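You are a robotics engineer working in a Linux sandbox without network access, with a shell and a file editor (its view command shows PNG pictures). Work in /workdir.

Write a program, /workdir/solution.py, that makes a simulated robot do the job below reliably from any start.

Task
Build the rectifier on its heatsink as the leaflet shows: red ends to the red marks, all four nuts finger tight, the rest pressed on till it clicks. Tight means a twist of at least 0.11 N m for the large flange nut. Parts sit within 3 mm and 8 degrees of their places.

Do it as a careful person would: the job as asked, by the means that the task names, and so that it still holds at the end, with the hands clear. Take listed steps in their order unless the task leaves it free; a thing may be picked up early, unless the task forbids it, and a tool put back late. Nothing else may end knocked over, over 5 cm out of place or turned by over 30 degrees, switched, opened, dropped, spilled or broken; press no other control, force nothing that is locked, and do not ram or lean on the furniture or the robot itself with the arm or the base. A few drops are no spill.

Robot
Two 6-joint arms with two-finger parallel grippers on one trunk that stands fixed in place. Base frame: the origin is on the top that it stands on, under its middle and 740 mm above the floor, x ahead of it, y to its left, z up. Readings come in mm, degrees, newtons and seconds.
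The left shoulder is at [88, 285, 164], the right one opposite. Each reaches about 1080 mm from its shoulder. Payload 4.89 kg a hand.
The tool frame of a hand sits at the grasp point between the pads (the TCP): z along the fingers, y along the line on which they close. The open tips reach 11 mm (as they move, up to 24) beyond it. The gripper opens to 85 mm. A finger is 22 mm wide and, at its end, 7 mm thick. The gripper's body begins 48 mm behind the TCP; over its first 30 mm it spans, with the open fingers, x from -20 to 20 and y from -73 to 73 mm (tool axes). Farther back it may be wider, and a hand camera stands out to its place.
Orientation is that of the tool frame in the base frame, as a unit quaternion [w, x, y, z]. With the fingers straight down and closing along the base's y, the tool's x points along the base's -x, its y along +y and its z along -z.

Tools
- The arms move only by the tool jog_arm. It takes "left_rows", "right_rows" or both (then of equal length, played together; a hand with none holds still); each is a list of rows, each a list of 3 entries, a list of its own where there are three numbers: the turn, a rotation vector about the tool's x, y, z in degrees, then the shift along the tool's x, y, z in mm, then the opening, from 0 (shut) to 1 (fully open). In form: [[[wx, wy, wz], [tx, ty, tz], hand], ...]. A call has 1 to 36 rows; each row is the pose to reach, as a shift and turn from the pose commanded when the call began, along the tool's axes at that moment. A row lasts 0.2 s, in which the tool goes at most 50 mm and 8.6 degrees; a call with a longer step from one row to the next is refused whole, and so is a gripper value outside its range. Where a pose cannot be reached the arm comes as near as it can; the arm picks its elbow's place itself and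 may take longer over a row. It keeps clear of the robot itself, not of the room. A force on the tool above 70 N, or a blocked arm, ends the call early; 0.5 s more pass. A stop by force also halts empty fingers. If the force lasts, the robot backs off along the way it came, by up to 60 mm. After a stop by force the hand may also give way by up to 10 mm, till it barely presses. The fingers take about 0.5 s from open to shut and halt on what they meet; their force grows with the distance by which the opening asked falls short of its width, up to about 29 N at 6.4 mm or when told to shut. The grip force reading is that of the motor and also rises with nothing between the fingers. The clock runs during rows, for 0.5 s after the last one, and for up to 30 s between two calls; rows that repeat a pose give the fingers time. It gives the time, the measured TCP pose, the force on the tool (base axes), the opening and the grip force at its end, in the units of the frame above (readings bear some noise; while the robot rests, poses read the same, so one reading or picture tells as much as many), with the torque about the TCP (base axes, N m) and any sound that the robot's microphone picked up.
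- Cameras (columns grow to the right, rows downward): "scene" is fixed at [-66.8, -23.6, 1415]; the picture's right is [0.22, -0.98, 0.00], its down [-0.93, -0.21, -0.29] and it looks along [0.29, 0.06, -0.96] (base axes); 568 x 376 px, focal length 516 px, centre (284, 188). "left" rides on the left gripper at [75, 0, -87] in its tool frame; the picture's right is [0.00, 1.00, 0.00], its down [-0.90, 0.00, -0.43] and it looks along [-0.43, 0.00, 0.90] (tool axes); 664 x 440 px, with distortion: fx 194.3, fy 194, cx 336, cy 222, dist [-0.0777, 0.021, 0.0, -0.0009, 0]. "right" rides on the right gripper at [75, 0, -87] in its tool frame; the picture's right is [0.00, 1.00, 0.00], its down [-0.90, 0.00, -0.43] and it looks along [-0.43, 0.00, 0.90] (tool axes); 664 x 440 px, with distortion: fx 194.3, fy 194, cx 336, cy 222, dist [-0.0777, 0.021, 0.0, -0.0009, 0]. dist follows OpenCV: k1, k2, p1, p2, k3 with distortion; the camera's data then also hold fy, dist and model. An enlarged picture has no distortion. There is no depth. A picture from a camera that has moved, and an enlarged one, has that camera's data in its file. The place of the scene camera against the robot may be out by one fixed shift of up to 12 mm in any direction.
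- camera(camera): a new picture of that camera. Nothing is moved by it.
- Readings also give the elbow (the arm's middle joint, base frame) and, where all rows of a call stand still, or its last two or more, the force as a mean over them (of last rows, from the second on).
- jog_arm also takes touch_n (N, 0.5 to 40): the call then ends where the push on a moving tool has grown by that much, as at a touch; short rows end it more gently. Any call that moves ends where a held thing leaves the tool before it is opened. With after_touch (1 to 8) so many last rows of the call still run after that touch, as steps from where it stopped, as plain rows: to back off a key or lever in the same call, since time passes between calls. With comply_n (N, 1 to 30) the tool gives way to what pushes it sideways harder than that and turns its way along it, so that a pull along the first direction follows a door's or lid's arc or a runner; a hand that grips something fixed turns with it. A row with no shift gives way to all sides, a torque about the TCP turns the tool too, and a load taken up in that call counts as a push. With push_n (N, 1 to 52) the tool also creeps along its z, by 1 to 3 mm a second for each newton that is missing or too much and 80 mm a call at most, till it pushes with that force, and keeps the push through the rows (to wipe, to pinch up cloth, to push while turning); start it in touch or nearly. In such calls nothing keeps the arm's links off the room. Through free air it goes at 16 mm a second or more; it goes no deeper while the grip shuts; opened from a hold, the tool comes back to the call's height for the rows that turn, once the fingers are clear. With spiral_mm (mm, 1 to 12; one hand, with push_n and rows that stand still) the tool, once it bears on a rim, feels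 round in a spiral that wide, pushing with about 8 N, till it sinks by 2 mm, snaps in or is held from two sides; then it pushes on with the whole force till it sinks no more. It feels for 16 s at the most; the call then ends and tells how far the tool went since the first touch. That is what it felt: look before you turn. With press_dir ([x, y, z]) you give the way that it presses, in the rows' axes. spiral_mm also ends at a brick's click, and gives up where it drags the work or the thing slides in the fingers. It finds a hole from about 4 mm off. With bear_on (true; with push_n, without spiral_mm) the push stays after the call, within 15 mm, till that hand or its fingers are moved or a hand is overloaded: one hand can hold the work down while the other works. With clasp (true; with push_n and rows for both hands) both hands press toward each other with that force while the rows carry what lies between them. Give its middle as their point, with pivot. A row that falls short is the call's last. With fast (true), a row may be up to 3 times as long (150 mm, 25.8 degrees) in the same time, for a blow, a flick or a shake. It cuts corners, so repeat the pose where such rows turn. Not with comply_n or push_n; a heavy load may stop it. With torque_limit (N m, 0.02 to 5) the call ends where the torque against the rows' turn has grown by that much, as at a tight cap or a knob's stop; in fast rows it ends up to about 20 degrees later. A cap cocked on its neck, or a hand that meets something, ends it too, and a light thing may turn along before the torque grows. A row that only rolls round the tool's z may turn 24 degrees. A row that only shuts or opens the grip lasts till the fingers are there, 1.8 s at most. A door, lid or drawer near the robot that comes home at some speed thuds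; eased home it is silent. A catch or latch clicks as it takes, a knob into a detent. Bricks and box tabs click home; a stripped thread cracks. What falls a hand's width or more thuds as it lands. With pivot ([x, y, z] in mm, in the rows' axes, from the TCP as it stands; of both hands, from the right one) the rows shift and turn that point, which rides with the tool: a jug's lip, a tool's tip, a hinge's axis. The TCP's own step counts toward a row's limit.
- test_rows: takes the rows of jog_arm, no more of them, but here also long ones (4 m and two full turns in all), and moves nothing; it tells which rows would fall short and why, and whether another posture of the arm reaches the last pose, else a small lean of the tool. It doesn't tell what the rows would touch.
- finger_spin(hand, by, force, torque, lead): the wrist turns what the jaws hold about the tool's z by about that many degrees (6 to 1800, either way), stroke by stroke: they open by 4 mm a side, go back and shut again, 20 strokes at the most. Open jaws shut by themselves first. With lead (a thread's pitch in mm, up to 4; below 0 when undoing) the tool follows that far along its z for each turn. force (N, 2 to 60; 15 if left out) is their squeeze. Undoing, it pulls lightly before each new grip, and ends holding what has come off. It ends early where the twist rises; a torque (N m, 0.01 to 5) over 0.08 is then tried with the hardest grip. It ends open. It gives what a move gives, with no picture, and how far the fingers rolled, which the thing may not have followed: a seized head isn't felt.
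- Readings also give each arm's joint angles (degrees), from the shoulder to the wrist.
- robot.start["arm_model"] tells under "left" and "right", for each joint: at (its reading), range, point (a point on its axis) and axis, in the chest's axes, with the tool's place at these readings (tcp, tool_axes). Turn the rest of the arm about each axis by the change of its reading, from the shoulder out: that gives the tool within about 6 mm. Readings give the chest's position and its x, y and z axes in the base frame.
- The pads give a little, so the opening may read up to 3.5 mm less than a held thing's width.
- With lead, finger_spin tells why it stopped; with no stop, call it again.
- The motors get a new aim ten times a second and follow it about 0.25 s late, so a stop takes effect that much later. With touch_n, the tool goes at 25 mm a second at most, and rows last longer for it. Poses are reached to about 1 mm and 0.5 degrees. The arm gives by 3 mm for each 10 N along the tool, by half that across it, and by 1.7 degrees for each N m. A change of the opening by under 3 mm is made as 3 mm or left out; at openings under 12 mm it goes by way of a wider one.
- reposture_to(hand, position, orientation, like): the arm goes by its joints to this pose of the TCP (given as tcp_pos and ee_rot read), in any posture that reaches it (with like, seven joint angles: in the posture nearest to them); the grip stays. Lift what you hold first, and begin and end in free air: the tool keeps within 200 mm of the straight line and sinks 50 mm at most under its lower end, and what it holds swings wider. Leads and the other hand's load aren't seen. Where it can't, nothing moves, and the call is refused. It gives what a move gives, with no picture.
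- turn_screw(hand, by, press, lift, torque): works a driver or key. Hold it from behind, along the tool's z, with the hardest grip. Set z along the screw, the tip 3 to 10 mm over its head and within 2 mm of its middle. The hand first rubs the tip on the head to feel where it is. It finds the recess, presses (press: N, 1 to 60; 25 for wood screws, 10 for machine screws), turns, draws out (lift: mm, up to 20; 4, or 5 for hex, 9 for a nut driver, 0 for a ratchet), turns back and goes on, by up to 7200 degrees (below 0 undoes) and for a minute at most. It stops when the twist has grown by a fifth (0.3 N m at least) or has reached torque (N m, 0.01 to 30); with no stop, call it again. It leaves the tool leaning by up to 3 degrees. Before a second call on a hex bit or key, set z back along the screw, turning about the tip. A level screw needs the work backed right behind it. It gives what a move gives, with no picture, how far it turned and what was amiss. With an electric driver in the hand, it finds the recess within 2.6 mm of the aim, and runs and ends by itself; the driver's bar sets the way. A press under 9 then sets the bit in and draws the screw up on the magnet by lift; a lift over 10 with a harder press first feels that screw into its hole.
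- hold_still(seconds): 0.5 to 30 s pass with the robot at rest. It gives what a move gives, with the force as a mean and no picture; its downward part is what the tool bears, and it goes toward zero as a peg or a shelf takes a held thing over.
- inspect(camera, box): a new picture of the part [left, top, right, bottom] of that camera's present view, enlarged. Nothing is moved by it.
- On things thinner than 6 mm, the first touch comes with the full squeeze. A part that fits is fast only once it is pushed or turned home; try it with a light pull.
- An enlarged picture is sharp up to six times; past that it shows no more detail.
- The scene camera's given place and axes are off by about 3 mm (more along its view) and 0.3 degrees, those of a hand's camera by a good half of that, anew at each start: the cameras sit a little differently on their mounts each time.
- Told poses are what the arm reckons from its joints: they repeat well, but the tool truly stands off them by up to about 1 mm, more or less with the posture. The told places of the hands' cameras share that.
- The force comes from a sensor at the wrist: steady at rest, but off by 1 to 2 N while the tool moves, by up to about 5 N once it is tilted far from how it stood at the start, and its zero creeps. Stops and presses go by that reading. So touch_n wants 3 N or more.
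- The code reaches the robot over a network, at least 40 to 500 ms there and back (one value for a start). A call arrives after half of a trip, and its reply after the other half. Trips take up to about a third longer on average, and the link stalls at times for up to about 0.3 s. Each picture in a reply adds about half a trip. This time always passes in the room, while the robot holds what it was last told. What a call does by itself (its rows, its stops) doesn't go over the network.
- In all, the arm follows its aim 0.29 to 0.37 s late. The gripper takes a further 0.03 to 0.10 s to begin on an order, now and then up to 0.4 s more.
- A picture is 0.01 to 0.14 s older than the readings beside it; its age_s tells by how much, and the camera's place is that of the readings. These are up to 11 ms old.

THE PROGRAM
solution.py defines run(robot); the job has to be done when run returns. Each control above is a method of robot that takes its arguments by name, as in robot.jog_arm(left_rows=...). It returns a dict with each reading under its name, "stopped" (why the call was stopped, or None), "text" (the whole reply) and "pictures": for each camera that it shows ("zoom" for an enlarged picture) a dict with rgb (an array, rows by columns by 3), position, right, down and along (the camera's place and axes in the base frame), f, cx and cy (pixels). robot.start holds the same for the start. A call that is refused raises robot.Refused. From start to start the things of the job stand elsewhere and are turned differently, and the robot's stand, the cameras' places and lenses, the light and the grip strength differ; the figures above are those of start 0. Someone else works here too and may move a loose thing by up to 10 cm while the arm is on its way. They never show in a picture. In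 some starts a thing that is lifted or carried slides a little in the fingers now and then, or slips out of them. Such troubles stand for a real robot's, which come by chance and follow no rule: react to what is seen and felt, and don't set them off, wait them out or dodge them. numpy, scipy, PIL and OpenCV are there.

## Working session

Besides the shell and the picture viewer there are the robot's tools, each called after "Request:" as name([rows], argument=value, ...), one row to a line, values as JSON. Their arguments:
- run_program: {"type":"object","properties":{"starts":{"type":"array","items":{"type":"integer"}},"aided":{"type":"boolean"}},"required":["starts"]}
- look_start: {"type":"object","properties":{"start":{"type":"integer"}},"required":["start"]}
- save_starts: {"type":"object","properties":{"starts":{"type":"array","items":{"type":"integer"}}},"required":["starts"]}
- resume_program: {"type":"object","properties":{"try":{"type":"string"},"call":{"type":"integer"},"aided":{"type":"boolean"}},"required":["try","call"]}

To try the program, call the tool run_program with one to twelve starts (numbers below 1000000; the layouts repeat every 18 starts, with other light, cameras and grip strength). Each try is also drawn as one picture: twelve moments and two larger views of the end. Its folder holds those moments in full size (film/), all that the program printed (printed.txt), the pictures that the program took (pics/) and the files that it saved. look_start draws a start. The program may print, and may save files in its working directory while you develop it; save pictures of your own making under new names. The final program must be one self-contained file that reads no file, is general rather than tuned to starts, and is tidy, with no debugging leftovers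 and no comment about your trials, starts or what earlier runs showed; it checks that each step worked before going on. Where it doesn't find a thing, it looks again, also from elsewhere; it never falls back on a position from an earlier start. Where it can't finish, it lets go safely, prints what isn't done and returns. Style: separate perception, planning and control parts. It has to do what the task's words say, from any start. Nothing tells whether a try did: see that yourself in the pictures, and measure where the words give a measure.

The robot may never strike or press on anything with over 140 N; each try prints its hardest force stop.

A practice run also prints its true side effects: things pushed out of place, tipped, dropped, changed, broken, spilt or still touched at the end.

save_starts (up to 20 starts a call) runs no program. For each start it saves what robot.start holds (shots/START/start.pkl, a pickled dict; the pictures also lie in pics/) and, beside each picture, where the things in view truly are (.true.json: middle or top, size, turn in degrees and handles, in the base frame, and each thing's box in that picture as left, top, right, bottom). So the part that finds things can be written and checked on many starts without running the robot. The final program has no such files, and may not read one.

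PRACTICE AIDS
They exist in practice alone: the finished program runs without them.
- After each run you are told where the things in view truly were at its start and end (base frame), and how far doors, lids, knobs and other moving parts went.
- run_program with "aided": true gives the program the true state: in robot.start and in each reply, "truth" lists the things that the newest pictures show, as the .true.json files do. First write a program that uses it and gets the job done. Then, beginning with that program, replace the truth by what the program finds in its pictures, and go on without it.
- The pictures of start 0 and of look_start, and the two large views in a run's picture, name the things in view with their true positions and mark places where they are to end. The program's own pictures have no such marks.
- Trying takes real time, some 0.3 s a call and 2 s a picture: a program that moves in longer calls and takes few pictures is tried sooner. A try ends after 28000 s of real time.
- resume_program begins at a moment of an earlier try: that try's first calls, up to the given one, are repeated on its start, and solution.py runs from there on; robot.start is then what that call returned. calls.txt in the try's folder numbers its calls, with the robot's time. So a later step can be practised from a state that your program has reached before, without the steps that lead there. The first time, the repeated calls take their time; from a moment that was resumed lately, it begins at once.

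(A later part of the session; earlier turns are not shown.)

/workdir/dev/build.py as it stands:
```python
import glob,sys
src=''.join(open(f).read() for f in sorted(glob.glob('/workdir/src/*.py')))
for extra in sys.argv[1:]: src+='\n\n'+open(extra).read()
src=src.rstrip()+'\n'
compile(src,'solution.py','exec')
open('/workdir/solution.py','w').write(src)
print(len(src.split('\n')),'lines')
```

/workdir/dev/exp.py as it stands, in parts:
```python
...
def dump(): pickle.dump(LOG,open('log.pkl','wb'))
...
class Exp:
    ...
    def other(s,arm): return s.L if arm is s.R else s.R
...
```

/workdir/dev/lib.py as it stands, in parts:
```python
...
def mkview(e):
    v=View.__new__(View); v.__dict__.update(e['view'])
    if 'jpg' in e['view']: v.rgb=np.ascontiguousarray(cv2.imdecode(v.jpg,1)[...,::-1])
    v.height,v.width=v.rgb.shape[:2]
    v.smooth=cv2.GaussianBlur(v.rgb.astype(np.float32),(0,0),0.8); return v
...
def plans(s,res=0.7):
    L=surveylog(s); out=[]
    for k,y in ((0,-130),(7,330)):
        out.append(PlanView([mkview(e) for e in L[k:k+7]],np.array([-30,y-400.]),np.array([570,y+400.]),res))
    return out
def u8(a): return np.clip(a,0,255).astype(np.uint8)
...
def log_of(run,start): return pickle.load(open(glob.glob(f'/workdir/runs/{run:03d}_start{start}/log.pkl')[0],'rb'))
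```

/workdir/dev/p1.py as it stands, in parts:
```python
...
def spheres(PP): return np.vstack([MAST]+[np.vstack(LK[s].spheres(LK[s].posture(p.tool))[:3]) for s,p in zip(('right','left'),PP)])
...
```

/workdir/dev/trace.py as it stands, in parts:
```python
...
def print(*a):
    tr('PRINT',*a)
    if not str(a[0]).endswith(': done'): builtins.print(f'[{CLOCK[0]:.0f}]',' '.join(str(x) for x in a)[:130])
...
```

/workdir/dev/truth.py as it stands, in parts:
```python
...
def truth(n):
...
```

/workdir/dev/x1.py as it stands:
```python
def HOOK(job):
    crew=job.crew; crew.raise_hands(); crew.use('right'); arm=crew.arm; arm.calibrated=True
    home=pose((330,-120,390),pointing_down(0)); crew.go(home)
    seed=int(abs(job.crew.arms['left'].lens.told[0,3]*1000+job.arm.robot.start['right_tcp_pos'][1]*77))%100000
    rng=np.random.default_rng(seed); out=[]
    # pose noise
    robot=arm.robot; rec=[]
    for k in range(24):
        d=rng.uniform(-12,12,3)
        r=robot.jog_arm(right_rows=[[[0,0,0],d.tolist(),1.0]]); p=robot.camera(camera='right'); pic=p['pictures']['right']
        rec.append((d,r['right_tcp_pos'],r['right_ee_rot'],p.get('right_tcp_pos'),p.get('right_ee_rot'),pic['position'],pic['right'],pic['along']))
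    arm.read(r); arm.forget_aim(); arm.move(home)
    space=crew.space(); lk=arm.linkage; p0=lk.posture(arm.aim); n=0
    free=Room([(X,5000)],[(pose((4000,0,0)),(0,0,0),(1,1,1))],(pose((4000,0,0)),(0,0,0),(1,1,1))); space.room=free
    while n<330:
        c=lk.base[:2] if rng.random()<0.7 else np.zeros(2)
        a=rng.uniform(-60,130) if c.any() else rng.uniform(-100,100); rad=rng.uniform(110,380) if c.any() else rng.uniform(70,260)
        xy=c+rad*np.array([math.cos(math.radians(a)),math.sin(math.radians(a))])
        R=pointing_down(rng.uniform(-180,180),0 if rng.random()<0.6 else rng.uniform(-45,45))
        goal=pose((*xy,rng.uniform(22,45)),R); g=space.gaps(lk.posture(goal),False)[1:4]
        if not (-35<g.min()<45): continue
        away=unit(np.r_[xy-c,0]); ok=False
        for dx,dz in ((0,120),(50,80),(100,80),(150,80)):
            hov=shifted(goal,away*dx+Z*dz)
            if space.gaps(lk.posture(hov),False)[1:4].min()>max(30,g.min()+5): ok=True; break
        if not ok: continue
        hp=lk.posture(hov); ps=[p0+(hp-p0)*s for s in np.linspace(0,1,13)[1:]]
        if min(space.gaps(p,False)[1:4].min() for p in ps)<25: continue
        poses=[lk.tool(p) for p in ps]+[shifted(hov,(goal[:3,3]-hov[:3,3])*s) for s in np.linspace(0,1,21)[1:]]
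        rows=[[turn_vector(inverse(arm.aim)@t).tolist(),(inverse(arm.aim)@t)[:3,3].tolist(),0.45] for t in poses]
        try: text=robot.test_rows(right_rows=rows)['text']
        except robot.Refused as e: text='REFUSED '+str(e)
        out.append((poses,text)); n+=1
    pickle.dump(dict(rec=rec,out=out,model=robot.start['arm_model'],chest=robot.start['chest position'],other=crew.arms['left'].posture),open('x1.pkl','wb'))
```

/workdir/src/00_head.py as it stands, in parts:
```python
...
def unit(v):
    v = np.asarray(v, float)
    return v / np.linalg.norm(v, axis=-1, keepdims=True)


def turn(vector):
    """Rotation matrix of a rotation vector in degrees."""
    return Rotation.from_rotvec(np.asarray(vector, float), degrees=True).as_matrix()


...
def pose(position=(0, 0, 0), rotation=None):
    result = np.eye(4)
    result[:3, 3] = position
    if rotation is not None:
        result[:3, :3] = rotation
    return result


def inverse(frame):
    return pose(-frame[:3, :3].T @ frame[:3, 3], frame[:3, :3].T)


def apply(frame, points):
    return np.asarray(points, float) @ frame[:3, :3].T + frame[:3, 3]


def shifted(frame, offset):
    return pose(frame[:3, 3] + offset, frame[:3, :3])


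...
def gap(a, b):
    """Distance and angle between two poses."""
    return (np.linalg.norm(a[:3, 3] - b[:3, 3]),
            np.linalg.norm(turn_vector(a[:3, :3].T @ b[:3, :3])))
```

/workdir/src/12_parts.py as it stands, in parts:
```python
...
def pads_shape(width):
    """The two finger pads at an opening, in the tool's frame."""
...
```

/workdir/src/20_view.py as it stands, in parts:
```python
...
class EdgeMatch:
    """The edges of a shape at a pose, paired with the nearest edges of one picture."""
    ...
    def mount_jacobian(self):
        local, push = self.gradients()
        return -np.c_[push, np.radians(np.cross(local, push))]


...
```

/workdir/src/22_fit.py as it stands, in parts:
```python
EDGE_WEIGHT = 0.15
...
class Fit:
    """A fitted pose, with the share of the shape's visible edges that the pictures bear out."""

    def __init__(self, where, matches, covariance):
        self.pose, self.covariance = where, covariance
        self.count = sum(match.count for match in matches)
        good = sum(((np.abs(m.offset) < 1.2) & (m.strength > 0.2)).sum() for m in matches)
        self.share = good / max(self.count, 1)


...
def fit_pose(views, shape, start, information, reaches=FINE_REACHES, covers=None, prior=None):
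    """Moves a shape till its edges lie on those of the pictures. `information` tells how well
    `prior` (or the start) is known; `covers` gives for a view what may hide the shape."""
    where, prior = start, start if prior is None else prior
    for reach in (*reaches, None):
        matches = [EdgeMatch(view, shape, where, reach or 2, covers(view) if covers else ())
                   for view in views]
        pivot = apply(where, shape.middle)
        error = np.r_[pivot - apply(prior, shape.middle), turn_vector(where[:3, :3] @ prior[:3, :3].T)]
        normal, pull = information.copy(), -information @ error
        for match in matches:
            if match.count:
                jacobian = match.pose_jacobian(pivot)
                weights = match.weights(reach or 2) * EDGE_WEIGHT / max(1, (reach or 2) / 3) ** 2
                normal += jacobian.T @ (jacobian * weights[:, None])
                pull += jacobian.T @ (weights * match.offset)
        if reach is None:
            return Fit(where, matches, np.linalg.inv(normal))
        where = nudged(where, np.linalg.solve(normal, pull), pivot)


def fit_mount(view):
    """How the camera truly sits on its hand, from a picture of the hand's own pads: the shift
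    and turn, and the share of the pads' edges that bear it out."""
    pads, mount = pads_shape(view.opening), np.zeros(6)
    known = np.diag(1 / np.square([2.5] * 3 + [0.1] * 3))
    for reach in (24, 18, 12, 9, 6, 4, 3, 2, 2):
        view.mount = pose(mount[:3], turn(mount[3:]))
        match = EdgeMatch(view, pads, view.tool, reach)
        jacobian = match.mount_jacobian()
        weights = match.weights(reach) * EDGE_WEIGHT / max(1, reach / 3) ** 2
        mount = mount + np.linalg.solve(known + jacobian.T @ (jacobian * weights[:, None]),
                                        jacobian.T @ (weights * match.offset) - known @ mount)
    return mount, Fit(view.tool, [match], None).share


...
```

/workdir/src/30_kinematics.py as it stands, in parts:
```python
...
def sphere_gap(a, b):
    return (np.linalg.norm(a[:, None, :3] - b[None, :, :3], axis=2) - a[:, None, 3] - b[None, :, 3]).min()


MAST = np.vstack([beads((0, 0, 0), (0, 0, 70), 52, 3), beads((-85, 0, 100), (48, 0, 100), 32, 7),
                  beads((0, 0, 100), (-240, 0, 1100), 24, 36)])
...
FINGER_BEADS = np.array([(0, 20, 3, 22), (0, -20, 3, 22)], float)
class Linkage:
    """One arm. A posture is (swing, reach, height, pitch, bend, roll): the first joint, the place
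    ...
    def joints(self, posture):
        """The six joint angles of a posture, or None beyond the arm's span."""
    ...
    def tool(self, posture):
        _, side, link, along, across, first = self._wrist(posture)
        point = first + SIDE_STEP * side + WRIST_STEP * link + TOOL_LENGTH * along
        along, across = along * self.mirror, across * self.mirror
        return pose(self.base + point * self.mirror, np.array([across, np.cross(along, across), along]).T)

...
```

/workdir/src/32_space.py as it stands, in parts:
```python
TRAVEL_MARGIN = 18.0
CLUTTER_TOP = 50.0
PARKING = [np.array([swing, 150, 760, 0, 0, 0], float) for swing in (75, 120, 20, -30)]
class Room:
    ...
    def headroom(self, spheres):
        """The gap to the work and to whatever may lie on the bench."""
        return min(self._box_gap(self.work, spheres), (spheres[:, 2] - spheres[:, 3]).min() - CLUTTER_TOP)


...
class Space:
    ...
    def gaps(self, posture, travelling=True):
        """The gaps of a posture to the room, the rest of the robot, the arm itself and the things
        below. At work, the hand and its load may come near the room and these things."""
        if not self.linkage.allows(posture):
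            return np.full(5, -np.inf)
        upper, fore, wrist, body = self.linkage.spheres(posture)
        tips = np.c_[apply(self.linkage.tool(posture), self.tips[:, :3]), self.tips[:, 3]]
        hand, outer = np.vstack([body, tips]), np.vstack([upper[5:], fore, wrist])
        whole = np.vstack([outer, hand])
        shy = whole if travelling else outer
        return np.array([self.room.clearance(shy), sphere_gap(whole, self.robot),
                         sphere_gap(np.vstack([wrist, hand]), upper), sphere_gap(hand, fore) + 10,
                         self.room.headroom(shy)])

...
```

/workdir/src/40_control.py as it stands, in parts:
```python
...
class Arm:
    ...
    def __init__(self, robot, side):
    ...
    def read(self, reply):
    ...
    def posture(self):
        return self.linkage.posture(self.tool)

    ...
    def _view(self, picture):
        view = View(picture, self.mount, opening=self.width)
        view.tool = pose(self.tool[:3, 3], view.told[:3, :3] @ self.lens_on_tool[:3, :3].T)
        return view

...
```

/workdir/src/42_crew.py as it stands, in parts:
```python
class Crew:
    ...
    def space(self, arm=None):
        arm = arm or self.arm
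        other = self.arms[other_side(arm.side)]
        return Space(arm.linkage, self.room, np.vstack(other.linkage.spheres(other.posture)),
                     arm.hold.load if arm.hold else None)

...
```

```bash
cd /workdir && cat > dev/q2.py <<'EOF'
exec(open('/workdir/dev/lib.py').read())
import collections
B=[];J=[]
for s in (10,1):
    D=pickle.load(open(f'/workdir/runs/019_start{s}/x1.pkl','rb'))
    lk=Linkage(D['model']['right'],np.array(D['chest']))
    for poses,t in D['out']:
        m=re.search(r"\(row (\d+): (.*?); short by ([\d.]+) mm and ([\d.]+)",t)
        if not m: B.append(('free',poses,None,None)); continue
        r=int(m.group(1))
        if 'joint' in m.group(2): J.append((m.group(2),r,lk.joints(lk.posture(poses[r-1])),m.group(3),m.group(4)))
        else: B.append((m.group(2),poses,r,float(m.group(3))))
print(lk.limits, collections.Counter(b[0] for b in B), collections.Counter(j[0] for j in J))
for j in J[:12]: print(j)
pickle.dump((B,lk),open('/workdir/dev/bound.pkl','wb'))
EOF
python3 dev/q2.py
```

```text
[[-170.  170.]
 [ -95.  112.]
 [   2.  164.]
 [ -66.  273.]
 [-170.  170.]
 [-175.  175.]] Counter({'free': 336, "the arm would meet the robot's body": 239}) Counter({'joint 6 at its end (1 is at the shoulder)': 85})
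('joint 6 at its end (1 is at the shoulder)', 12, array([  68.16,  -26.04,  140.2 ,  120.77,  104.59, -114.74]), '6.0', '62.0')
('joint 6 at its end (1 is at the shoulder)', 10, array([  65.05,    5.43,  112.07,  117.49,   89.99, -122.7 ]), '9.0', '61.0')
('joint 6 at its end (1 is at the shoulder)', 12, array([  75.66,   15.85,  107.5 ,  123.34,   90.  , -115.07]), '11.0', '69.0')
('joint 6 at its end (1 is at the shoulder)', 11, array([  52.24,  -22.64,  133.81,  111.16,   90.  , -132.69]), '4.0', '52.0')
('joint 6 at its end (1 is at the shoulder)', 11, array([  66.32,  -27.92,  141.32,  113.41,   90.  , -126.64]), '6.0', '57.0')
('joint 6 at its end (1 is at the shoulder)', 11, array([  79.54,   20.96,   96.42,  118.02,   91.13, -107.09]), '13.0', '77.0')
('joint 6 at its end (1 is at the shoulder)', 12, array([  54.83,  -15.2 ,  131.71,  110.32,   85.11, -141.79]), '5.0', '44.0')
('joint 6 at its end (1 is at the shoulder)', 11, array([  57.6 ,  -11.35,  138.99,  138.71,   98.59, -128.46]), '5.0', '52.0')
('joint 6 at its end (1 is at the shoulder)', 12, array([  74.68,    8.75,  109.34,  118.09,   90.  , -121.45]), '9.0', '63.0')
('joint 6 at its end (1 is at the shoulder)', 12, array([  14.17,  -40.46,  142.8 ,  102.34,   90.  , -166.89]), '2.0', '17.0')
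('joint 6 at its end (1 is at the shoulder)', 11, array([-64.21, -40.8 , 142.13, 101.32,  90.  , 119.32]), '8.0', '63.0')
('joint 6 at its end (1 is at the shoulder)', 12, array([  58.72,  -44.5 ,  143.63,   99.13,   90.  , -125.54]), '5.0', '58.0')
```

```bash
cd /workdir && cat > dev/q3.py <<'EOF'
exec(open('/workdir/dev/lib.py').read())
B,lk=pickle.load(open('/workdir/dev/bound.pkl','rb'))
pts=[];free=[]
for why,poses,r,short in B:
    if why=='free': free.append(poses[-1]); continue
    if r<=12: continue
    d=unit(poses[-1][:3,3]-poses[11][:3,3])
    if r>13: free.append(poses[r-2])
    pts.append(shifted(poses[r-1],-d*short))
print(len(pts),len(free), sum(1 for b in B if b[2] and b[2]<=12))
def detail(T):
    p=lk.posture(T); upper,fore,wrist,body=lk.spheres(p); tips=np.c_[apply(T,FINGER_BEADS[:,:3]),FINGER_BEADS[:,3]]
    G={'fore':fore,'wrist':wrist,'body':body,'tips':tips}; O={'mast':MAST,'upper':upper}
    best=[]
    for a,A in G.items():
        for b,Bb in O.items():
            if a=='fore' and b=='upper': continue
            g=np.linalg.norm(A[:,None,:3]-Bb[None,:,:3],axis=2)-A[:,None,3]-Bb[None,:,3]; i,j=np.unravel_index(g.argmin(),g.shape)
            best.append((round(g.min()),a,int(i),b,int(j)))
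    g=sphere_gap(np.vstack([body,tips]),fore); best.append((round(g+10),'hand',0,'fore',0))
    return min(best)
import collections
R=collections.defaultdict(list)
for T in pts:
    d=detail(T); R[d[1:]].append(d[0])
for k in sorted(R): print(k,sorted(R[k]))
print('free but negative')
R=collections.defaultdict(list)
for T in free:
    d=detail(T)
    if d[0]<10: R[d[1:]].append(d[0])
for k in sorted(R): print(k,sorted(R[k]))
pickle.dump((pts,free),open('/workdir/dev/bound2.pkl','wb'))
EOF
python3 dev/q3.py
```

```text
236 570 3
('body', 1, 'mast', 9) [-19]
('body', 1, 'upper', 6) [31]
('body', 1, 'upper', 7) [29, 29, 30, 31]
('body', 1, 'upper', 8) [22, 26, 30]
('body', 2, 'mast', 8) [-23, -20]
('body', 2, 'mast', 9) [-22]
('body', 2, 'mast', 11) [-18, -13, -13, -13]
('body', 2, 'upper', 5) [24]
('body', 2, 'upper', 6) [-1, 1, 4, 6, 6, 9, 11, 18, 24, 27, 30, 31]
('body', 2, 'upper', 7) [10, 10, 10, 11, 11, 12, 15, 26, 26]
('body', 2, 'upper', 8) [-1, 3, 8, 9, 9, 10, 10, 10, 10, 11, 12, 12, 13, 13, 13, 14, 18, 21, 24]
('body', 4, 'mast', 9) [-20, -16, -14, -6]
('body', 4, 'upper', 5) [35]
('body', 4, 'upper', 6) [40]
('body', 4, 'upper', 7) [24, 27, 28]
('body', 4, 'upper', 8) [27, 30]
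('body', 5, 'mast', 9) [-6, -5]
('body', 5, 'upper', 7) [37]
('body', 5, 'upper', 8) [19, 23, 26, 27, 31]
('body', 6, 'mast', 2) [-7, -5, -3, -2, 1]
('body', 6, 'mast', 9) [-39, -27, -21, -19, -18, -16]
('body', 6, 'upper', 7) [34, 39]
('body', 6, 'upper', 8) [32]
('body', 7, 'mast', 2) [-11, -10, -9, -8, -6, -5, -4, -4, -2, -1, -1]
('body', 7, 'mast', 9) [-32, -11, -11]
('body', 7, 'upper', 2) [45]
('body', 7, 'upper', 7) [35, 36, 37]
('body', 7, 'upper', 8) [35]
('tips', 0, 'mast', 2) [2]
('wrist', 0, 'upper', 4) [33, 33, 33, 34, 34, 34, 34]
('wrist', 5, 'mast', 16) [-9, -6, -5, -4, -3, -1]
('wrist', 5, 'mast', 17) [-6, -4, -3, -3, -2]
('wrist', 5, 'upper', 7) [31]
('wrist', 5, 'upper', 10) [22, 23, 24, 25, 25, 26, 27, 28, 30]
('wrist', 5, 'upper', 11) [27, 28, 29, 29, 29, 29, 29, 29, 29, 29, 29, 29, 29, 29, 30, 30, 30, 30, 30, 30, 30, 30, 30, 30, 30, 30, 30, 30, 30, 30, 30, 30, 30, 30, 30, 30, 30, 30, 30, 30, 31, 31, 31, 31, 31, 31, 31, 31, 31, 31, 31, 31, 31, 31, 31, 31, 31, 31, 31, 31, 31, 31, 32, 32, 32, 32, 32, 32, 32, 32, 32, 32, 32, 32, 32, 33, 33, 33, 33, 33, 33, 33, 33, 33, 33, 33, 33, 33, 33, 33, 33, 34, 34, 34, 34, 34]
('wrist', 10, 'mast', 16) [-2, -1]
free but negative
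('body', 1, 'mast', 2) [-8, 5]
('body', 1, 'mast', 9) [-19, -18, -15, -14, -9, 0, 4, 9]
('body', 2, 'mast', 6) [-7]
('body', 2, 'mast', 8) [-30, -23, -23, -20, -10, -6, -6, 7, 9]
('body', 2, 'mast', 9) [-30, -28, -22, -21, -21, -19, -17, -17, -17, -17, -15, -13, -11, -9, -7, -6, -6, -4, -1, 1, 3, 3, 9]
('body', 2, 'mast', 11) [-17, -16, -12, -12]
('body', 2, 'upper', 6) [0, 1, 5, 6, 6, 9, 9]
('body', 2, 'upper', 7) [9]
('body', 2, 'upper', 8) [-1, 4, 6, 7, 9, 9, 9, 9]
('body', 4, 'mast', 2) [-4, 0, 3, 3]
('body', 4, 'mast', 9) [-34, -28, -27, -23, -22, -21, -21, -20, -20, -18, -18, -17, -16, -16, -16, -14, -9, -8, -7, -2, 3, 5, 6, 7, 8]
('body', 5, 'mast', 2) [0]
('body', 5, 'mast', 9) [-29, -27, -22, -9, -7, -6, -4, -1, 0, 6, 8]
('body', 6, 'mast', 2) [-9, -7, -6, -3, -2, 0, 1, 6]
('body', 6, 'mast', 9) [-34, -22, -22, -19, -18, -16]
('body', 7, 'mast', 2) [-12, -11, -11, -8, -7, -7, -6, -5, -5, -2, -2, 0, 1, 5]
('body', 7, 'mast', 9) [-34, -11, -11, 3]
('tips', 0, 'mast', 1) [-5]
('tips', 0, 'mast', 2) [2]
('tips', 1, 'mast', 1) [3]
('wrist', 5, 'mast', 15) [-2]
('wrist', 5, 'mast', 16) [-9, -6, -6, -6, -4, -2, 0, 0, 3, 6, 8]
('wrist', 5, 'mast', 17) [-8, -5, -2, -1, 0]
('wrist', 10, 'mast', 16) [-3, -2, -1]
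```

```bash
cd /workdir && python3 - <<'EOF'
import re
def sub(f,a,b):
    p='src/'+f; s=open(p).read(); assert s.count(a)==1,(f,a,s.count(a)); open(p,'w').write(s.replace(a,b))
sub('22_fit.py','''    pads, mount = pads_shape(view.opening), np.zeros(6)
    known = np.diag(1 / np.square([2.5] * 3 + [0.1] * 3))
    for reach in (24, 18, 12, 9, 6, 4, 3, 2, 2):
        view.mount = pose(mount[:3], turn(mount[3:]))
        match = EdgeMatch(view, pads, view.tool, reach)
        jacobian = match.mount_jacobian()
        weights = match.weights(reach) * EDGE_WEIGHT / max(1, reach / 3) ** 2
        mount = mount + np.linalg.solve(known + jacobian.T @ (jacobian * weights[:, None]),
                                        jacobian.T @ (weights * match.offset) - known @ mount)
    return mount, Fit(view.tool, [match], None).share
''','''    pads, fits = pads_shape(view.opening), []
    known = np.diag(1 / np.square([2.5] * 3 + [0.1] * 3))
    for down, right in itertools.product((0, -2.5, 2.5), (0, -1.2, 1.2, -2.4, 2.4, -3.6, 3.6)):
        mount = np.array([right, down, 0, 0, 0, 0], float)
        for reach in (20, 14, 9, 6, 4, 3, 2, 2):
            view.mount = pose(mount[:3], turn(mount[3:]))
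            match = EdgeMatch(view, pads, view.tool, reach)
            jacobian = match.mount_jacobian()
            weights = match.weights(reach) * EDGE_WEIGHT / max(1, reach / 3) ** 2
            mount = mount + np.linalg.solve(known + jacobian.T @ (jacobian * weights[:, None]),
                                            jacobian.T @ (weights * match.offset) - known @ mount)
        fits.append((mount, Fit(view.tool, [match]).share))
        if fits[-1][1] > 0.8:
            break
    return max(fits, key=lambda fit: fit[1])
''')
sub('22_fit.py','''    def __init__(self, where, matches, covariance):
        self.pose, self.covariance = where, covariance
''','''    def __init__(self, where, matches):
        self.pose = where
''')
sub('22_fit.py','return Fit(where, matches, np.linalg.inv(normal))','return Fit(where, matches)')
sub('40_control.py','''        view.tool = pose(self.tool[:3, 3], view.told[:3, :3] @ self.lens_on_tool[:3, :3].T)
''','''        view.tool = view.told @ inverse(self.lens_on_tool)
''')
sub('32_space.py','''sphere_gap(np.vstack([wrist, hand]), upper), sphere_gap(hand, fore) + 10,
                         self.room.headroom(shy)])''','''sphere_gap(np.vstack([wrist, hand]), upper) - OWN_MARGIN,
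                         sphere_gap(hand, fore) + 10, self.room.headroom(shy)])''')
sub('32_space.py','TRAVEL_MARGIN = 18.0\n','TRAVEL_MARGIN, OWN_MARGIN = 18.0, 31.0\n')
EOF
cat > dev/q1.py <<'EOF'
exec(open('/workdir/dev/lib.py').read())
for s in (2,3):
  L=log_of(18,s)
  for k,e in enumerate(L):
    if 'pads' in e['tag'] and (k%2 or k<3):
        v=mkview(e); N=pose((75,0,-87),inverse(v.tool)[:3,:3]@v.told[:3,:3]); v.tool=v.told@inverse(N)
        t=time.time(); m,sh=fit_mount(v); print(k,e['arm'],round(v.opening),m,round(sh,2),round(time.time()-t,2))
EOF
python3 dev/q1.py; time python3 dev/p1.py 2>&1 | cut -c1-220 | tail -60
```

```text
0 right 44 [ 0.37  0.39 -1.08 -0.01  0.02  0.02] 0.94 0.02
1 right 32 [ 0.38  0.25 -1.57 -0.02  0.02  0.02] 0.93 0.02
2 right 20 [ 0.38  0.41 -0.97  0.    0.02  0.03] 0.92 0.02
29 left 44 [-1.44  1.09 -1.97 -0.02  0.02  0.09] 0.86 0.04
31 left 20 [-1.42  1.05 -1.83 -0.03  0.02  0.11] 0.86 0.04
33 left 44 [-1.44  1.07 -2.04 -0.03  0.02  0.1 ] 0.88 0.04
35 left 20 [-1.42  1.02 -1.98 -0.04  0.02  0.11] 0.84 0.04
41 left 44 [-1.45  1.06 -2.07 -0.03  0.02  0.1 ] 0.89 0.04
43 left 20 [-1.45  1.   -2.05 -0.03  0.03  0.11] 0.9 0.03
45 left 44 [-1.45  1.06 -2.12 -0.03  0.02  0.1 ] 0.89 0.03
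47 left 20 [-1.42  1.29 -0.94 -0.01  0.02  0.11] 0.9 0.03
53 left 44 [-1.42  1.32 -0.89 -0.01  0.02  0.12] 0.9 0.03
55 left 20 [-1.41  1.36 -0.67 -0.    0.02  0.12] 0.9 0.03
57 left 44 [-1.42  1.32 -0.89 -0.01  0.02  0.12] 0.9 0.03
59 left 20 [-1.41  1.36 -0.65 -0.    0.02  0.12] 0.9 0.03
65 left 44 [-1.44  1.18 -1.53 -0.02  0.02  0.1 ] 0.91 0.03
67 left 20 [-1.41  1.26 -1.05 -0.02  0.02  0.12] 0.9 0.04
69 left 44 [-1.45  1.18 -1.53 -0.02  0.02  0.1 ] 0.91 0.03
71 left 20 [-1.42  1.26 -1.04 -0.01  0.02  0.12] 0.91 0.03
79 left 32 [-1.44  1.09 -1.79 -0.03  0.02  0.11] 0.91 0.03
83 left 32 [-1.44  1.08 -1.8  -0.03  0.02  0.11] 0.91 0.04
91 left 44 [-1.43  1.13 -1.67 -0.03  0.02  0.12] 0.9 0.04
93 left 20 [-1.43  1.   -2.13 -0.03  0.02  0.11] 0.88 0.03
0 right 44 [-0.64 -1.86 -2.62 -0.01 -0.02  0.03] 0.9 0.02
1 right 32 [-0.65 -1.99 -3.1  -0.03 -0.02  0.02] 0.9 0.02
2 right 20 [-0.65 -1.92 -2.81 -0.02 -0.01  0.02] 0.9 0.02
0 True mod:r5 mod:r1 cap:l2 swi:l0 lin:l3L5 lin:l1 1:l0 2:l0 3:l0 4:l0 boo:l1g1 sen:l1g1
1 True mod:r3 mod:r1 cap:l3 swi:l0 lin:l1 lin:l2 1:l1 2:l0 3:l1 4:l0 boo:l1 sen:l0
2 True mod:l6 mod:r2 cap:r1 swi:r0 lin:r0 lin:r1 1:r1 2:l2 3:l0 4:l3 boo:l0 sen:l1
3 True mod:r13g1L15>relay[112.  33.][274. 202.] mod:r0 mod:r2L4 cap:r1 swi:r0 lin:r0 lin:r1 1:r0 2:r0 3:r0 4:l2 boo:l1 sen:l2g1
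4 True mod:r1 mod:r5 cap:r1 swi:r0 lin:l2 lin:l0 1:l0 2:l0 3:l0 4:l0 boo:l0 sen:l1
5 False mod:r1 mod:r1 cap:r2 swi:l2 lin:l3g1 lin:l5>relay[439. 287.][ 342. -161.] lin:l2>relay[ 356. -176.][ 402. -141.] lin:l2>relay[ 416. -156.][ 342. -161.] lin:l2>relay[ 356. -176.][ 402. -141.] lin:l2>relay[ 416. -1
6 True mod:r2 mod:r1 cap:r0 swi:l2 lin:l1 lin:l2 1:l1 2:l0 3:l0 4:l1 boo:l1 sen:l2
7 True mod:r5g2 mod:r2 cap:r1 swi:r9L15>relay[103. -45.][337.  45.] swi:r0 lin:r2 lin:r1 1:r1 2:l2 3:l0 4:r2 boo:r1 sen:r1
8 True mod:l3 mod:l2 cap:r2 swi:r0 lin:l2 lin:l2g1 1:l0 2:l8L15>relay[273. 515.][358.  22.] 2:l0 3:r2 4:r0 boo:r1 sen:r3g1
9 False CLEAR mod:r8L15>relay[241. 461.][346.  14.] first diode module NO PLAN [125. 532.  18.] 1s mod:l7g3 cap:r2 swi:r0 lin:r1 lin:l18L45>relay[453. 601.][346.  14.] lin:l2 1:r2 2:r0 3:l16 4:l1 boo:l1 sen:r2
10 True mod:l2 mod:l0 cap:l1 swi:l0 lin:r2 lin:r1 1:r0 2:r0 3:r0 4:r0 boo:l2 sen:l1
11 True mod:r0 mod:r1 cap:r0 swi:r0 lin:r2 lin:r1 1:r0 2:r0 3:r0 4:l2 boo:l1 sen:l3g1
12 True mod:r1 mod:l2 cap:l1 swi:l0 lin:l2L5 lin:r4L5 1:r1 2:r0 3:r0 nut 4 UNKNOWN boo:r0 sen:r0
13 True mod:r0 mod:r0 cap:r0 swi:r0 lin:r0 lin:r1 1:l2 2:l0 3:l0 4:l0 boo:l1 sen:l0
14 True mod:l2 mod:l2 cap:l1 swi:l0 lin:r3 lin:r1 1:r0 2:r0 3:r0 4:r0 boo:r1 sen:r0
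15 True mod:r2 mod:r1 cap:r1 swi:r0 lin:r3 lin:r2 1:l7 2:l11L15>relay[111. -17.][348.  14.] 2:l0 3:l0 4:l0 boo:l0 sen:r6g1
16 True mod:r4g1 mod:r4 cap:r1 swi:r0 lin:r22g1L35>relay[297. 298.][416. -76.](3s) lin:r1 lin:l4 1:l1 2:l0 3:l0 4:l0 boo:l9g1 sen:l1g1
17 True mod:r1 mod:r0 cap:r0 swi:r0 lin:r1 lin:l3 1:l0 2:l0 3:l0 4:l0 boo:l0 sen:l1
real	0m31.306s
user	0m31.445s
sys	0m0.052s
```

```bash
cd /workdir && cat dev/p1.py; python3 dev/p1.py 5 9 | cut -c1-900
```

```text
"""offline planning over the layouts with true poses"""
exec(open('/workdir/dev/lib.py').read())
st=pickle.load(open('/workdir/shots/0/start.pkl','rb'))
LK={s:Linkage(st['arm_model'][s],np.array(st['chest position'])) for s in ('left','right')}
def spheres(PP): return np.vstack([MAST]+[np.vstack(LK[s].spheres(LK[s].posture(p.tool))[:3]) for s,p in zip(('right','left'),PP)])
import os
def layout(n):
    f=f'/workdir/dev/cache_{n}.pkl'
    if not os.path.exists(f):
        PP=plans(36+n); F=[Finder(p,spheres(PP)) for p in PP]; H=max([x for x in [f.heatsink() for f in F] if x],key=lambda x:x.count*x.share).pose
        b=Bench(H)
        for x in F: b.leaflet_finder.add(x)
        b.leaflet=b.leaflet_finder.best()
        for p in PP:
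            x=Finder(p,spheres(PP),b.fixtures()); x.keep_to(b.outline)
            for t in x.parts(): b.add(t)
        for k in KINDS:
            for t in truth(n):
                if t['name']==k.name and len(b.known(k))<k.count and all(np.linalg.norm(o.middle[:2]-t['centre'][:2])>25 for o in b.known(k)):
                    print('   from truth',k.name,t['centre']); b.loose.append(Thing(k,true_pose(t,k),0.7))
        pickle.dump((H,b.leaflet,[(t.kind.name,t.pose,t.quality) for t in b.loose]),open(f,'wb'))
    H,L,things=pickle.load(open(f,'rb')); b=Bench(H); b.leaflet=L; b.looks[:]=1
    b.loose=[Thing(kind_of(k),p,q) for k,p,q in things]
    return b
def simulate(b,verbose=True):
    active,posture='right',LK['right'].posture(pose((275,-60,390),pointing_down(0))); out=[]; ok=True
    for step in STEPS:
        for attempt in range(5):
            t0=time.time(); P=Planner(b,LK,active,posture); known=b.known(step.kind)
            if not known: out.append(step.name+' UNKNOWN'); break
            thing=known[0]; m=P.direct(thing,step) or P.relay(thing,step); tag=''
            if m is None: thing,m=P.clear_away(thing); tag='CLEAR '
            if m is None: out.append(f'{step.name} NO PLAN {known[0].middle.round()} {time.time()-t0:.0f}s'); b.loose.remove(known[0]); ok=False; break
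            lk=LK[m.side]; e=Space(lk,P.room,P.parked[m.side,m.parking]); l=Space(lk,P.room,P.parked[m.side,m.parking],m.hold.load)
            G=thing.pose@m.hold.tool; E=m.goal@m.hold.tool
            start=posture if m.side==active else PARKING[0]; flags=''
            if m.side!=active and Space(LK[active],P.room,P.parked[active,0]).path(posture,PARKING[m.parking]) is None: flags+=' NOPARK'
            if e.path(start,lk.posture(e.hover(G,-G[:3,2],60))) is None: flags+=' NOPATH1'
            if l.path(lk.posture(l.hover(G,Z,40)),lk.posture(l.hover(E,Z,40))) is None: flags+=' NOPATH2'
            ok&=not flags
            active,posture=m.side,lk.posture(e.hover(E,-E[:3,2],60))
            lean=angle_between(G[:3,2],-Z); dt=time.time()-t0; gi=step.kind.grips.index(m.hold.grip) if thing.kind is step.kind else 0
            out.append(f"{tag}{step.name.split()[-1][:3]}:{m.side[0]}{m.cost:.0f}"+(f'g{gi}' if gi and not step.kind.round else '')+(f'p{m.parking}' if m.parking else '')+(f'L{lean:.0f}' if lean>3 else '')+('' if m.final else f'>relay{thing.middle[:2].round()}{m.goal[:2,3].round()}')+(f'({dt:.0f}s)' if dt>2 else '')+flags)
            b.loose.remove(thing)
            if m.final: break
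            b.loose.append(Thing(thing.kind,m.goal,0.95))
        else: ok=False
        b.done+=1
    return ok,' '.join(out)
if __name__=='__main__':
    for n in [int(a) for a in sys.argv[1:]] or range(18):
        print(n,*simulate(layout(n)),flush=True)
5 False mod:r1 mod:r1 cap:r2 swi:l2 lin:l3g1 lin:l5>relay[439. 287.][ 342. -161.] lin:l2>relay[ 356. -176.][ 402. -141.] lin:l2>relay[ 416. -156.][ 342. -161.] lin:l2>relay[ 356. -176.][ 402. -141.] lin:l2>relay[ 416. -156.][ 342. -161.] 1:l0 2:l0 3:l8L15>relay[91. 67.][336. -96.] 3:l0 4:l0 boo:l1 sen:l1g1
9 False CLEAR mod:r8L15>relay[241. 461.][346.  14.] first diode module NO PLAN [125. 532.  18.] 1s mod:l7g3 cap:r2 swi:r0 lin:r1 lin:l18L45>relay[453. 601.][346.  14.] lin:l2 1:r2 2:r0 3:l16 4:l1 boo:l1 sen:r2
```

```bash
cd /workdir && cat > dev/q4.py <<'EOF'
exec(open('/workdir/dev/lib.py').read())
for n in (9,5):
    print(n,[(t['name'].split()[-1] if 'link' not in t['name'] else t['name'][:5],[round(c) for c in t['centre']],round(t['yaw'])) for t in truth(n)])
ims=[u8(plans(45)[1].rgb),u8(plans(41)[1].rgb)]
Image.fromarray(np.hstack([im[:800] for im in ims])).resize((1400,654)).save('v/a.png')
EOF
python3 dev/q4.py
```

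```text
9 [('red s', [240, 461, 30], 4), ('black', [454, 605, 21], -175), ('module', [312, 630, 18], 74), ('nut', [393, 358, 6], -109), ('module', [123, 535, 18], 90), ('nut', [202, -65, 6], 23), ('boot', [399, 280, 14], 64), ('sensor', [98, 282, 9], -95), ('switch', [183, 111, 10], -168), ('capacitor', [252, 81, 13], 177), ('leaflet', [576, 343, 133], -91), ('heatsink', [265, 275, 33], -90), ('nut', [-13, 119, 6], -25), ('nut', [65, 217, 6], 7), ('link ', [360, 510, 6], -90)]
5 [('red s', [150, 120, 21], -88), ('black', [439, 288, 11], 8), ('module', [229, 417, 18], 25), ('nut', [481, -37, 6], 81), ('module', [178, 282, 18], 18), ('nut', [242, -9, 6], -146), ('nut', [483, 128, 6], -61), ('boot', [278, -99, 14], 88), ('sensor', [376, -51, 9], 31), ('switch', [278, -262, 10], -71), ('capacitor', [141, -63, 13], 171), ('leaflet', [629, 125, 133], -90), ('link ', [417, 380, 7], -103), ('heatsink', [315, 125, 33], -90)]
```

View /workdir/v/a.png

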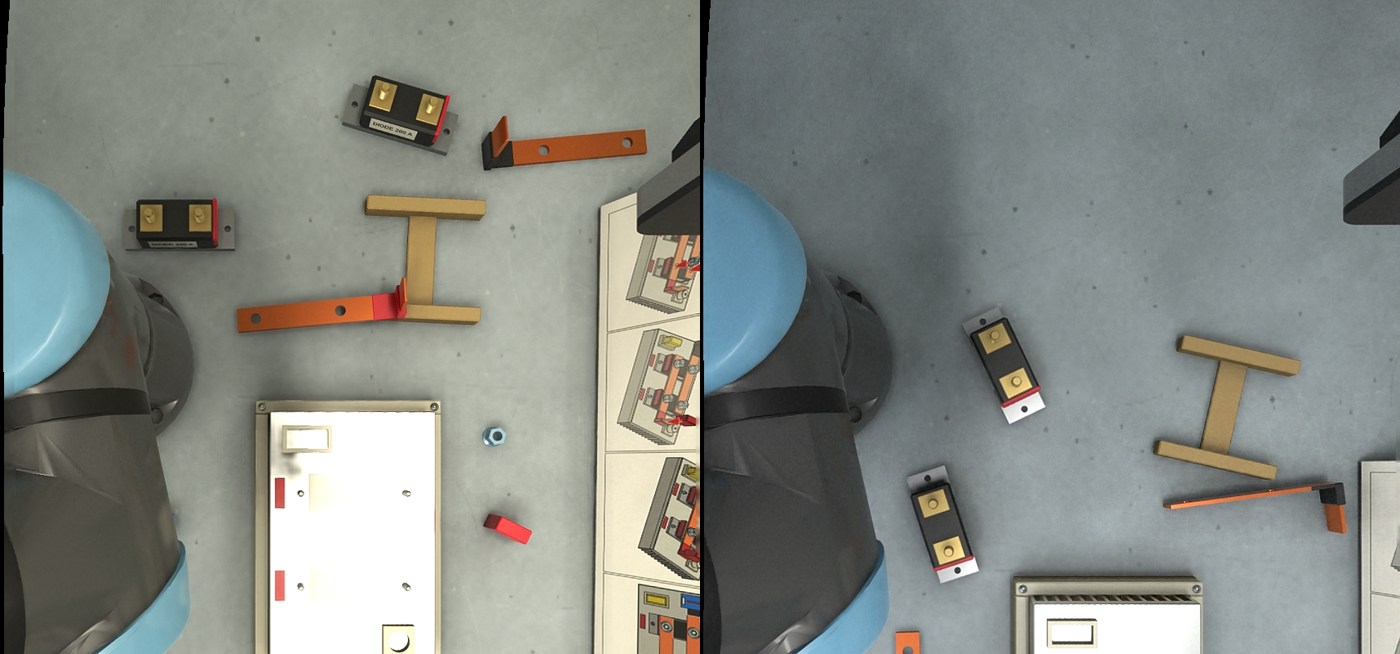

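```bash
cd /workdir && cat > dev/q3.py <<'EOF'
exec(open('/workdir/dev/lib.py').read())
B,lk=pickle.load(open('/workdir/dev/bound.pkl','rb')); pts,free=pickle.load(open('/workdir/dev/bound2.pkl','rb'))
import collections
def detail(T):
    p=lk.posture(T); upper,fore,wrist,body=lk.spheres(p); tips=np.c_[apply(T,FINGER_BEADS[:,:3]),FINGER_BEADS[:,3]]
    cam=sphere_gap(body[2:3],upper); body=body.copy(); body[2,3]=-100
    G={'wrist':wrist,'body':body,'tips':tips}; best=[]
    for a,A in G.items():
        g=np.linalg.norm(A[:,None,:3]-upper[None,:,:3],axis=2)-A[:,None,3]-upper[None,:,3]; i,j=np.unravel_index(g.argmin(),g.shape)
        best.append((round(g.min()),a,int(i),int(j),round(cam)))
    return min(best),sphere_gap(np.vstack([fore,wrist,lk.spheres(p)[3],tips]),MAST)
R=collections.defaultdict(list)
for T in pts:
    d,m=detail(T)
    if m>8: R[d[1:4]].append((d[0],d[4]) if d[1]!='wrist' else d[0])
for k in sorted(R): print(k,sorted(R[k])[:25])
R=collections.defaultdict(list)
for T in free:
    d,m=detail(T)
    if d[0]<31: R[d[1:4]].append(d[0])
print('free')
for k in sorted(R): print(k,sorted(R[k])[:25])
EOF
python3 dev/q3.py
```

```text
('body', 1, 6) [(31, 118)]
('body', 1, 7) [(29, 123), (29, 126), (30, 123), (31, 127), (75, 10), (76, 11)]
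('body', 1, 8) [(22, 114), (26, 122), (30, 125)]
('body', 4, 5) [(35, 51)]
('body', 4, 6) [(40, 47)]
('body', 4, 7) [(24, 67), (27, 74), (28, 61)]
('body', 4, 8) [(27, 119), (30, 49), (31, 27), (34, 1), (43, 9), (47, -1), (47, 6), (53, 6)]
('body', 5, 6) [(42, 9), (54, 8), (62, 10), (74, 10)]
('body', 5, 7) [(29, -1), (35, 3), (37, 74)]
('body', 5, 8) [(19, 28), (23, 52), (26, 112), (27, 40), (31, 68)]
('body', 6, 7) [(34, 57), (39, 96)]
('body', 6, 8) [(32, 130)]
('body', 7, 2) [(45, 124)]
('body', 7, 7) [(35, 93), (36, 69), (37, 124)]
('body', 7, 8) [(35, 122)]
('wrist', 0, 4) [33, 33, 33, 34, 34, 34, 34, 34, 34, 34, 34, 39, 43]
('wrist', 5, 7) [31]
('wrist', 5, 10) [22, 23, 24, 25, 25, 26, 27, 28, 30]
('wrist', 5, 11) [27, 28, 29, 29, 29, 29, 29, 29, 29, 29, 29, 29, 29, 29, 29, 30, 30, 30, 30, 30, 30, 30, 30, 30, 30]
free
('body', 1, 7) [28, 30, 30]
('body', 1, 8) [21, 25, 29]
('body', 4, 7) [24, 28, 28]
('body', 4, 8) [28, 29]
('body', 5, 7) [29]
('body', 5, 8) [19, 22, 26, 28, 30]
('tips', 1, 0) [29]
('wrist', 0, 4) [30]
('wrist', 5, 10) [23, 23, 23, 24, 24, 25, 27, 28, 28, 29, 29]
('wrist', 5, 11) [27, 28, 28, 28, 28, 28, 28, 28, 28, 28, 28, 28, 28, 28, 29, 29, 29, 29, 29, 29, 29, 29, 29, 29, 29]
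```

```bash
cd /workdir && python3 - <<'EOF'
def sub(f,a,b):
    p='src/'+f; s=open(p).read(); assert s.count(a)==1,(f,a,s.count(a)); open(p,'w').write(s.replace(a,b))
s=open('dev/x1.py').read()
s=s.replace("for k in range(24):","for k in range(1):").replace("home=pose((330,-120,390)","home=pose((330,120,390)")
s=s.replace("c=lk.base[:2] if rng.random()<0.7 else np.zeros(2)","c=crew.arms['left'].linkage.base[:2]")
s=s.replace("a=rng.uniform(-60,130) if c.any() else rng.uniform(-100,100); rad=rng.uniform(110,380) if c.any() else rng.uniform(70,260)","a=rng.uniform(-100,30); rad=rng.uniform(110,330)")
s=s.replace("g=space.gaps(lk.posture(goal),False)[1:4]\n        if not (-35<g.min()<45): continue","g=space.gaps(lk.posture(goal),False)[1:4]\n        if not (-20<g[0]<35 and g[1:].min()>10) or gap(goal,home)[1]>140: continue")
s=s.replace("n<330","n<200").replace("max(30,g.min()+5)","max(45,g.min()+5)").replace("for p in ps)<25","for p in ps)<40")
open('dev/x1b.py','w').write(s)
EOF
python3 dev/build.py dev/trace.py dev/x1b.py
```

```text
2377 lines
```

Request:
run_program(starts=[9])

```text
start 9: the program ran to its end; ended at 101 s after 208 calls; force stops 0; side effects: none; picture: runs/020_start9/film.png
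truly, at the start (base frame, mm): red sleeved link middle [240.0, 461.0, 30.0], turned 4.0 degrees; black sleeved link middle [454.0, 605.0, 21.0], turned -175.0 degrees; diode module middle [312.0, 630.0, 18.0], turned 74.0 degrees; large flange nut middle [393.0, 358.0, 6.0], turned -109.0 degrees; diode module middle [123.0, 535.0, 18.0], turned 90.0 degrees; large flange nut middle [202.0, -65.0, 6.0], turned 23.0 degrees; terminal boot middle [399.0, 280.0, 14.0], turned 64.0 degrees; current sensor middle [98.0, 282.0, 9.0], turned -95.0 degrees; thermal switch middle [183.0, 111.0, 10.0], turned -168.0 degrees; snubber capacitor middle [252.0, 81.0, 13.0], turned 177.0 degrees; leaflet middle [576.0, 343.0, 133.0], turned -91.0 degrees; finned heatsink middle [265.0, 275.0, 33.0], turned -90.0 degrees
truly, at the end (base frame, mm): red sleeved link middle [240.0, 461.0, 30.0], turned 4.0 degrees; black sleeved link middle [454.0, 605.0, 21.0], turned -175.0 degrees; diode module middle [312.0, 630.0, 18.0], turned 74.0 degrees; large flange nut middle [393.0, 358.0, 6.0], turned -109.0 degrees; large flange nut middle [-13.0, 119.0, 6.0], turned -25.0 degrees; diode module middle [123.0, 535.0, 18.0], turned 90.0 degrees; large flange nut middle [65.0, 217.0, 6.0], turned 7.0 degrees; large flange nut middle [202.0, -65.0, 6.0], turned 23.0 degrees; terminal boot middle [399.0, 280.0, 14.0], turned 64.0 degrees; current sensor middle [98.0, 282.0, 9.0], turned -95.0 degrees; thermal switch middle [183.0, 111.0, 10.0], turned -168.0 degrees; snubber capacitor middle [252.0, 81.0, 13.0], turned 177.0 degrees; finned heatsink middle [265.0, 275.0, 33.0], turned -90.0 degrees; leaflet middle [576.0, 343.0, 133.0], turned -91.0 degrees
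```

```bash
cd /workdir && cat > dev/q5.py <<'EOF'
exec(open('/workdir/dev/lib.py').read())
import collections
D=pickle.load(open(f'/workdir/runs/020_start9/x1.pkl','rb'))
lk=Linkage(D['model']['right'],np.array(D['chest'])); ol=Linkage(D['model']['left'],np.array(D['chest'])); other=np.vstack(ol.spheres(D['other']))
pts=[];free=[]; odd=collections.Counter()
for poses,t in D['out']:
    m=re.search(r"\(row (\d+): (.*?); short by ([\d.]+) mm and ([\d.]+)",t)
    if not m: free.append(poses[-1]); continue
    r=int(m.group(1)); odd[m.group(2),r<=12]+=1
    if r<=12 or 'meet' not in m.group(2): continue
    d=unit(poses[-1][:3,3]-poses[11][:3,3]); pts.append(shifted(poses[r-1],-d*float(m.group(3))))
print(odd)
def detail(T):
    p=lk.posture(T); upper,fore,wrist,body=lk.spheres(p); tips=np.c_[apply(T,FINGER_BEADS[:,:3]),FINGER_BEADS[:,3]]
    body=body.copy(); body[2,3]-=22; best=[]
    for a,A in {'fore':fore,'wrist':wrist,'body':body,'tips':tips}.items():
        g=np.linalg.norm(A[:,None,:3]-other[None,:,:3],axis=2)-A[:,None,3]-other[None,:,3]; i,j=np.unravel_index(g.argmin(),g.shape)
        best.append((round(g.min()),a,int(i),int(j)))
    return min(best),sphere_gap(np.vstack([fore,wrist,body,tips]),MAST)
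R=collections.defaultdict(list)
for T in pts:
    d,m=detail(T)
    if m>8: R[d[1:4]].append(d[0])
for k in sorted(R): print(k,sorted(R[k])[:25])
R=collections.defaultdict(list)
for T in free:
    d,m=detail(T)
    if d[0]<31: R[d[1:4]].append(d[0])
print('free')
for k in sorted(R): print(k,sorted(R[k])[:25])
EOF
python3 dev/q5.py
```

```text
Counter({("the arm would meet the robot's body", False): 69, ('the arm would meet the other arm', False): 33, ('joint 6 at its end (1 is at the shoulder)', True): 15})
('body', 1, 3) [24]
('body', 1, 4) [17, 18, 21, 22, 22]
('body', 1, 5) [16, 19, 19]
('body', 2, 3) [22, 27, 28, 29, 30, 30, 30, 32, 32, 32, 34, 34, 35, 35]
('body', 2, 5) [33, 35]
('body', 2, 6) [25, 26]
('body', 4, 2) [16, 22, 27, 28, 29, 29, 31, 32, 33, 33, 35, 37, 37, 38, 42]
('body', 4, 3) [15, 16, 17, 18, 19, 20, 20, 22, 22, 23, 23, 23, 24, 24, 25, 25, 25, 25, 25, 27, 27, 27, 27, 27, 28]
('body', 4, 5) [18, 18, 19, 20, 21, 22]
('body', 5, 2) [22, 31, 40]
('body', 5, 3) [15, 18, 22, 25, 26, 26, 28]
('body', 6, 2) [43, 46]
('body', 7, 2) [45]
('tips', 0, 0) [32, 38]
('tips', 0, 1) [37]
('wrist', 10, 4) [4]
('wrist', 10, 11) [13]
('wrist', 11, 4) [14, 18, 33]
('wrist', 13, 4) [16, 22]
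free
('body', 1, 3) [18, 20, 23, 25, 27, 28, 28]
('body', 2, 3) [28]
('tips', 0, 0) [24]
('tips', 1, 0) [22, 29]
('wrist', 10, 10) [24]
('wrist', 12, 4) [13]
```

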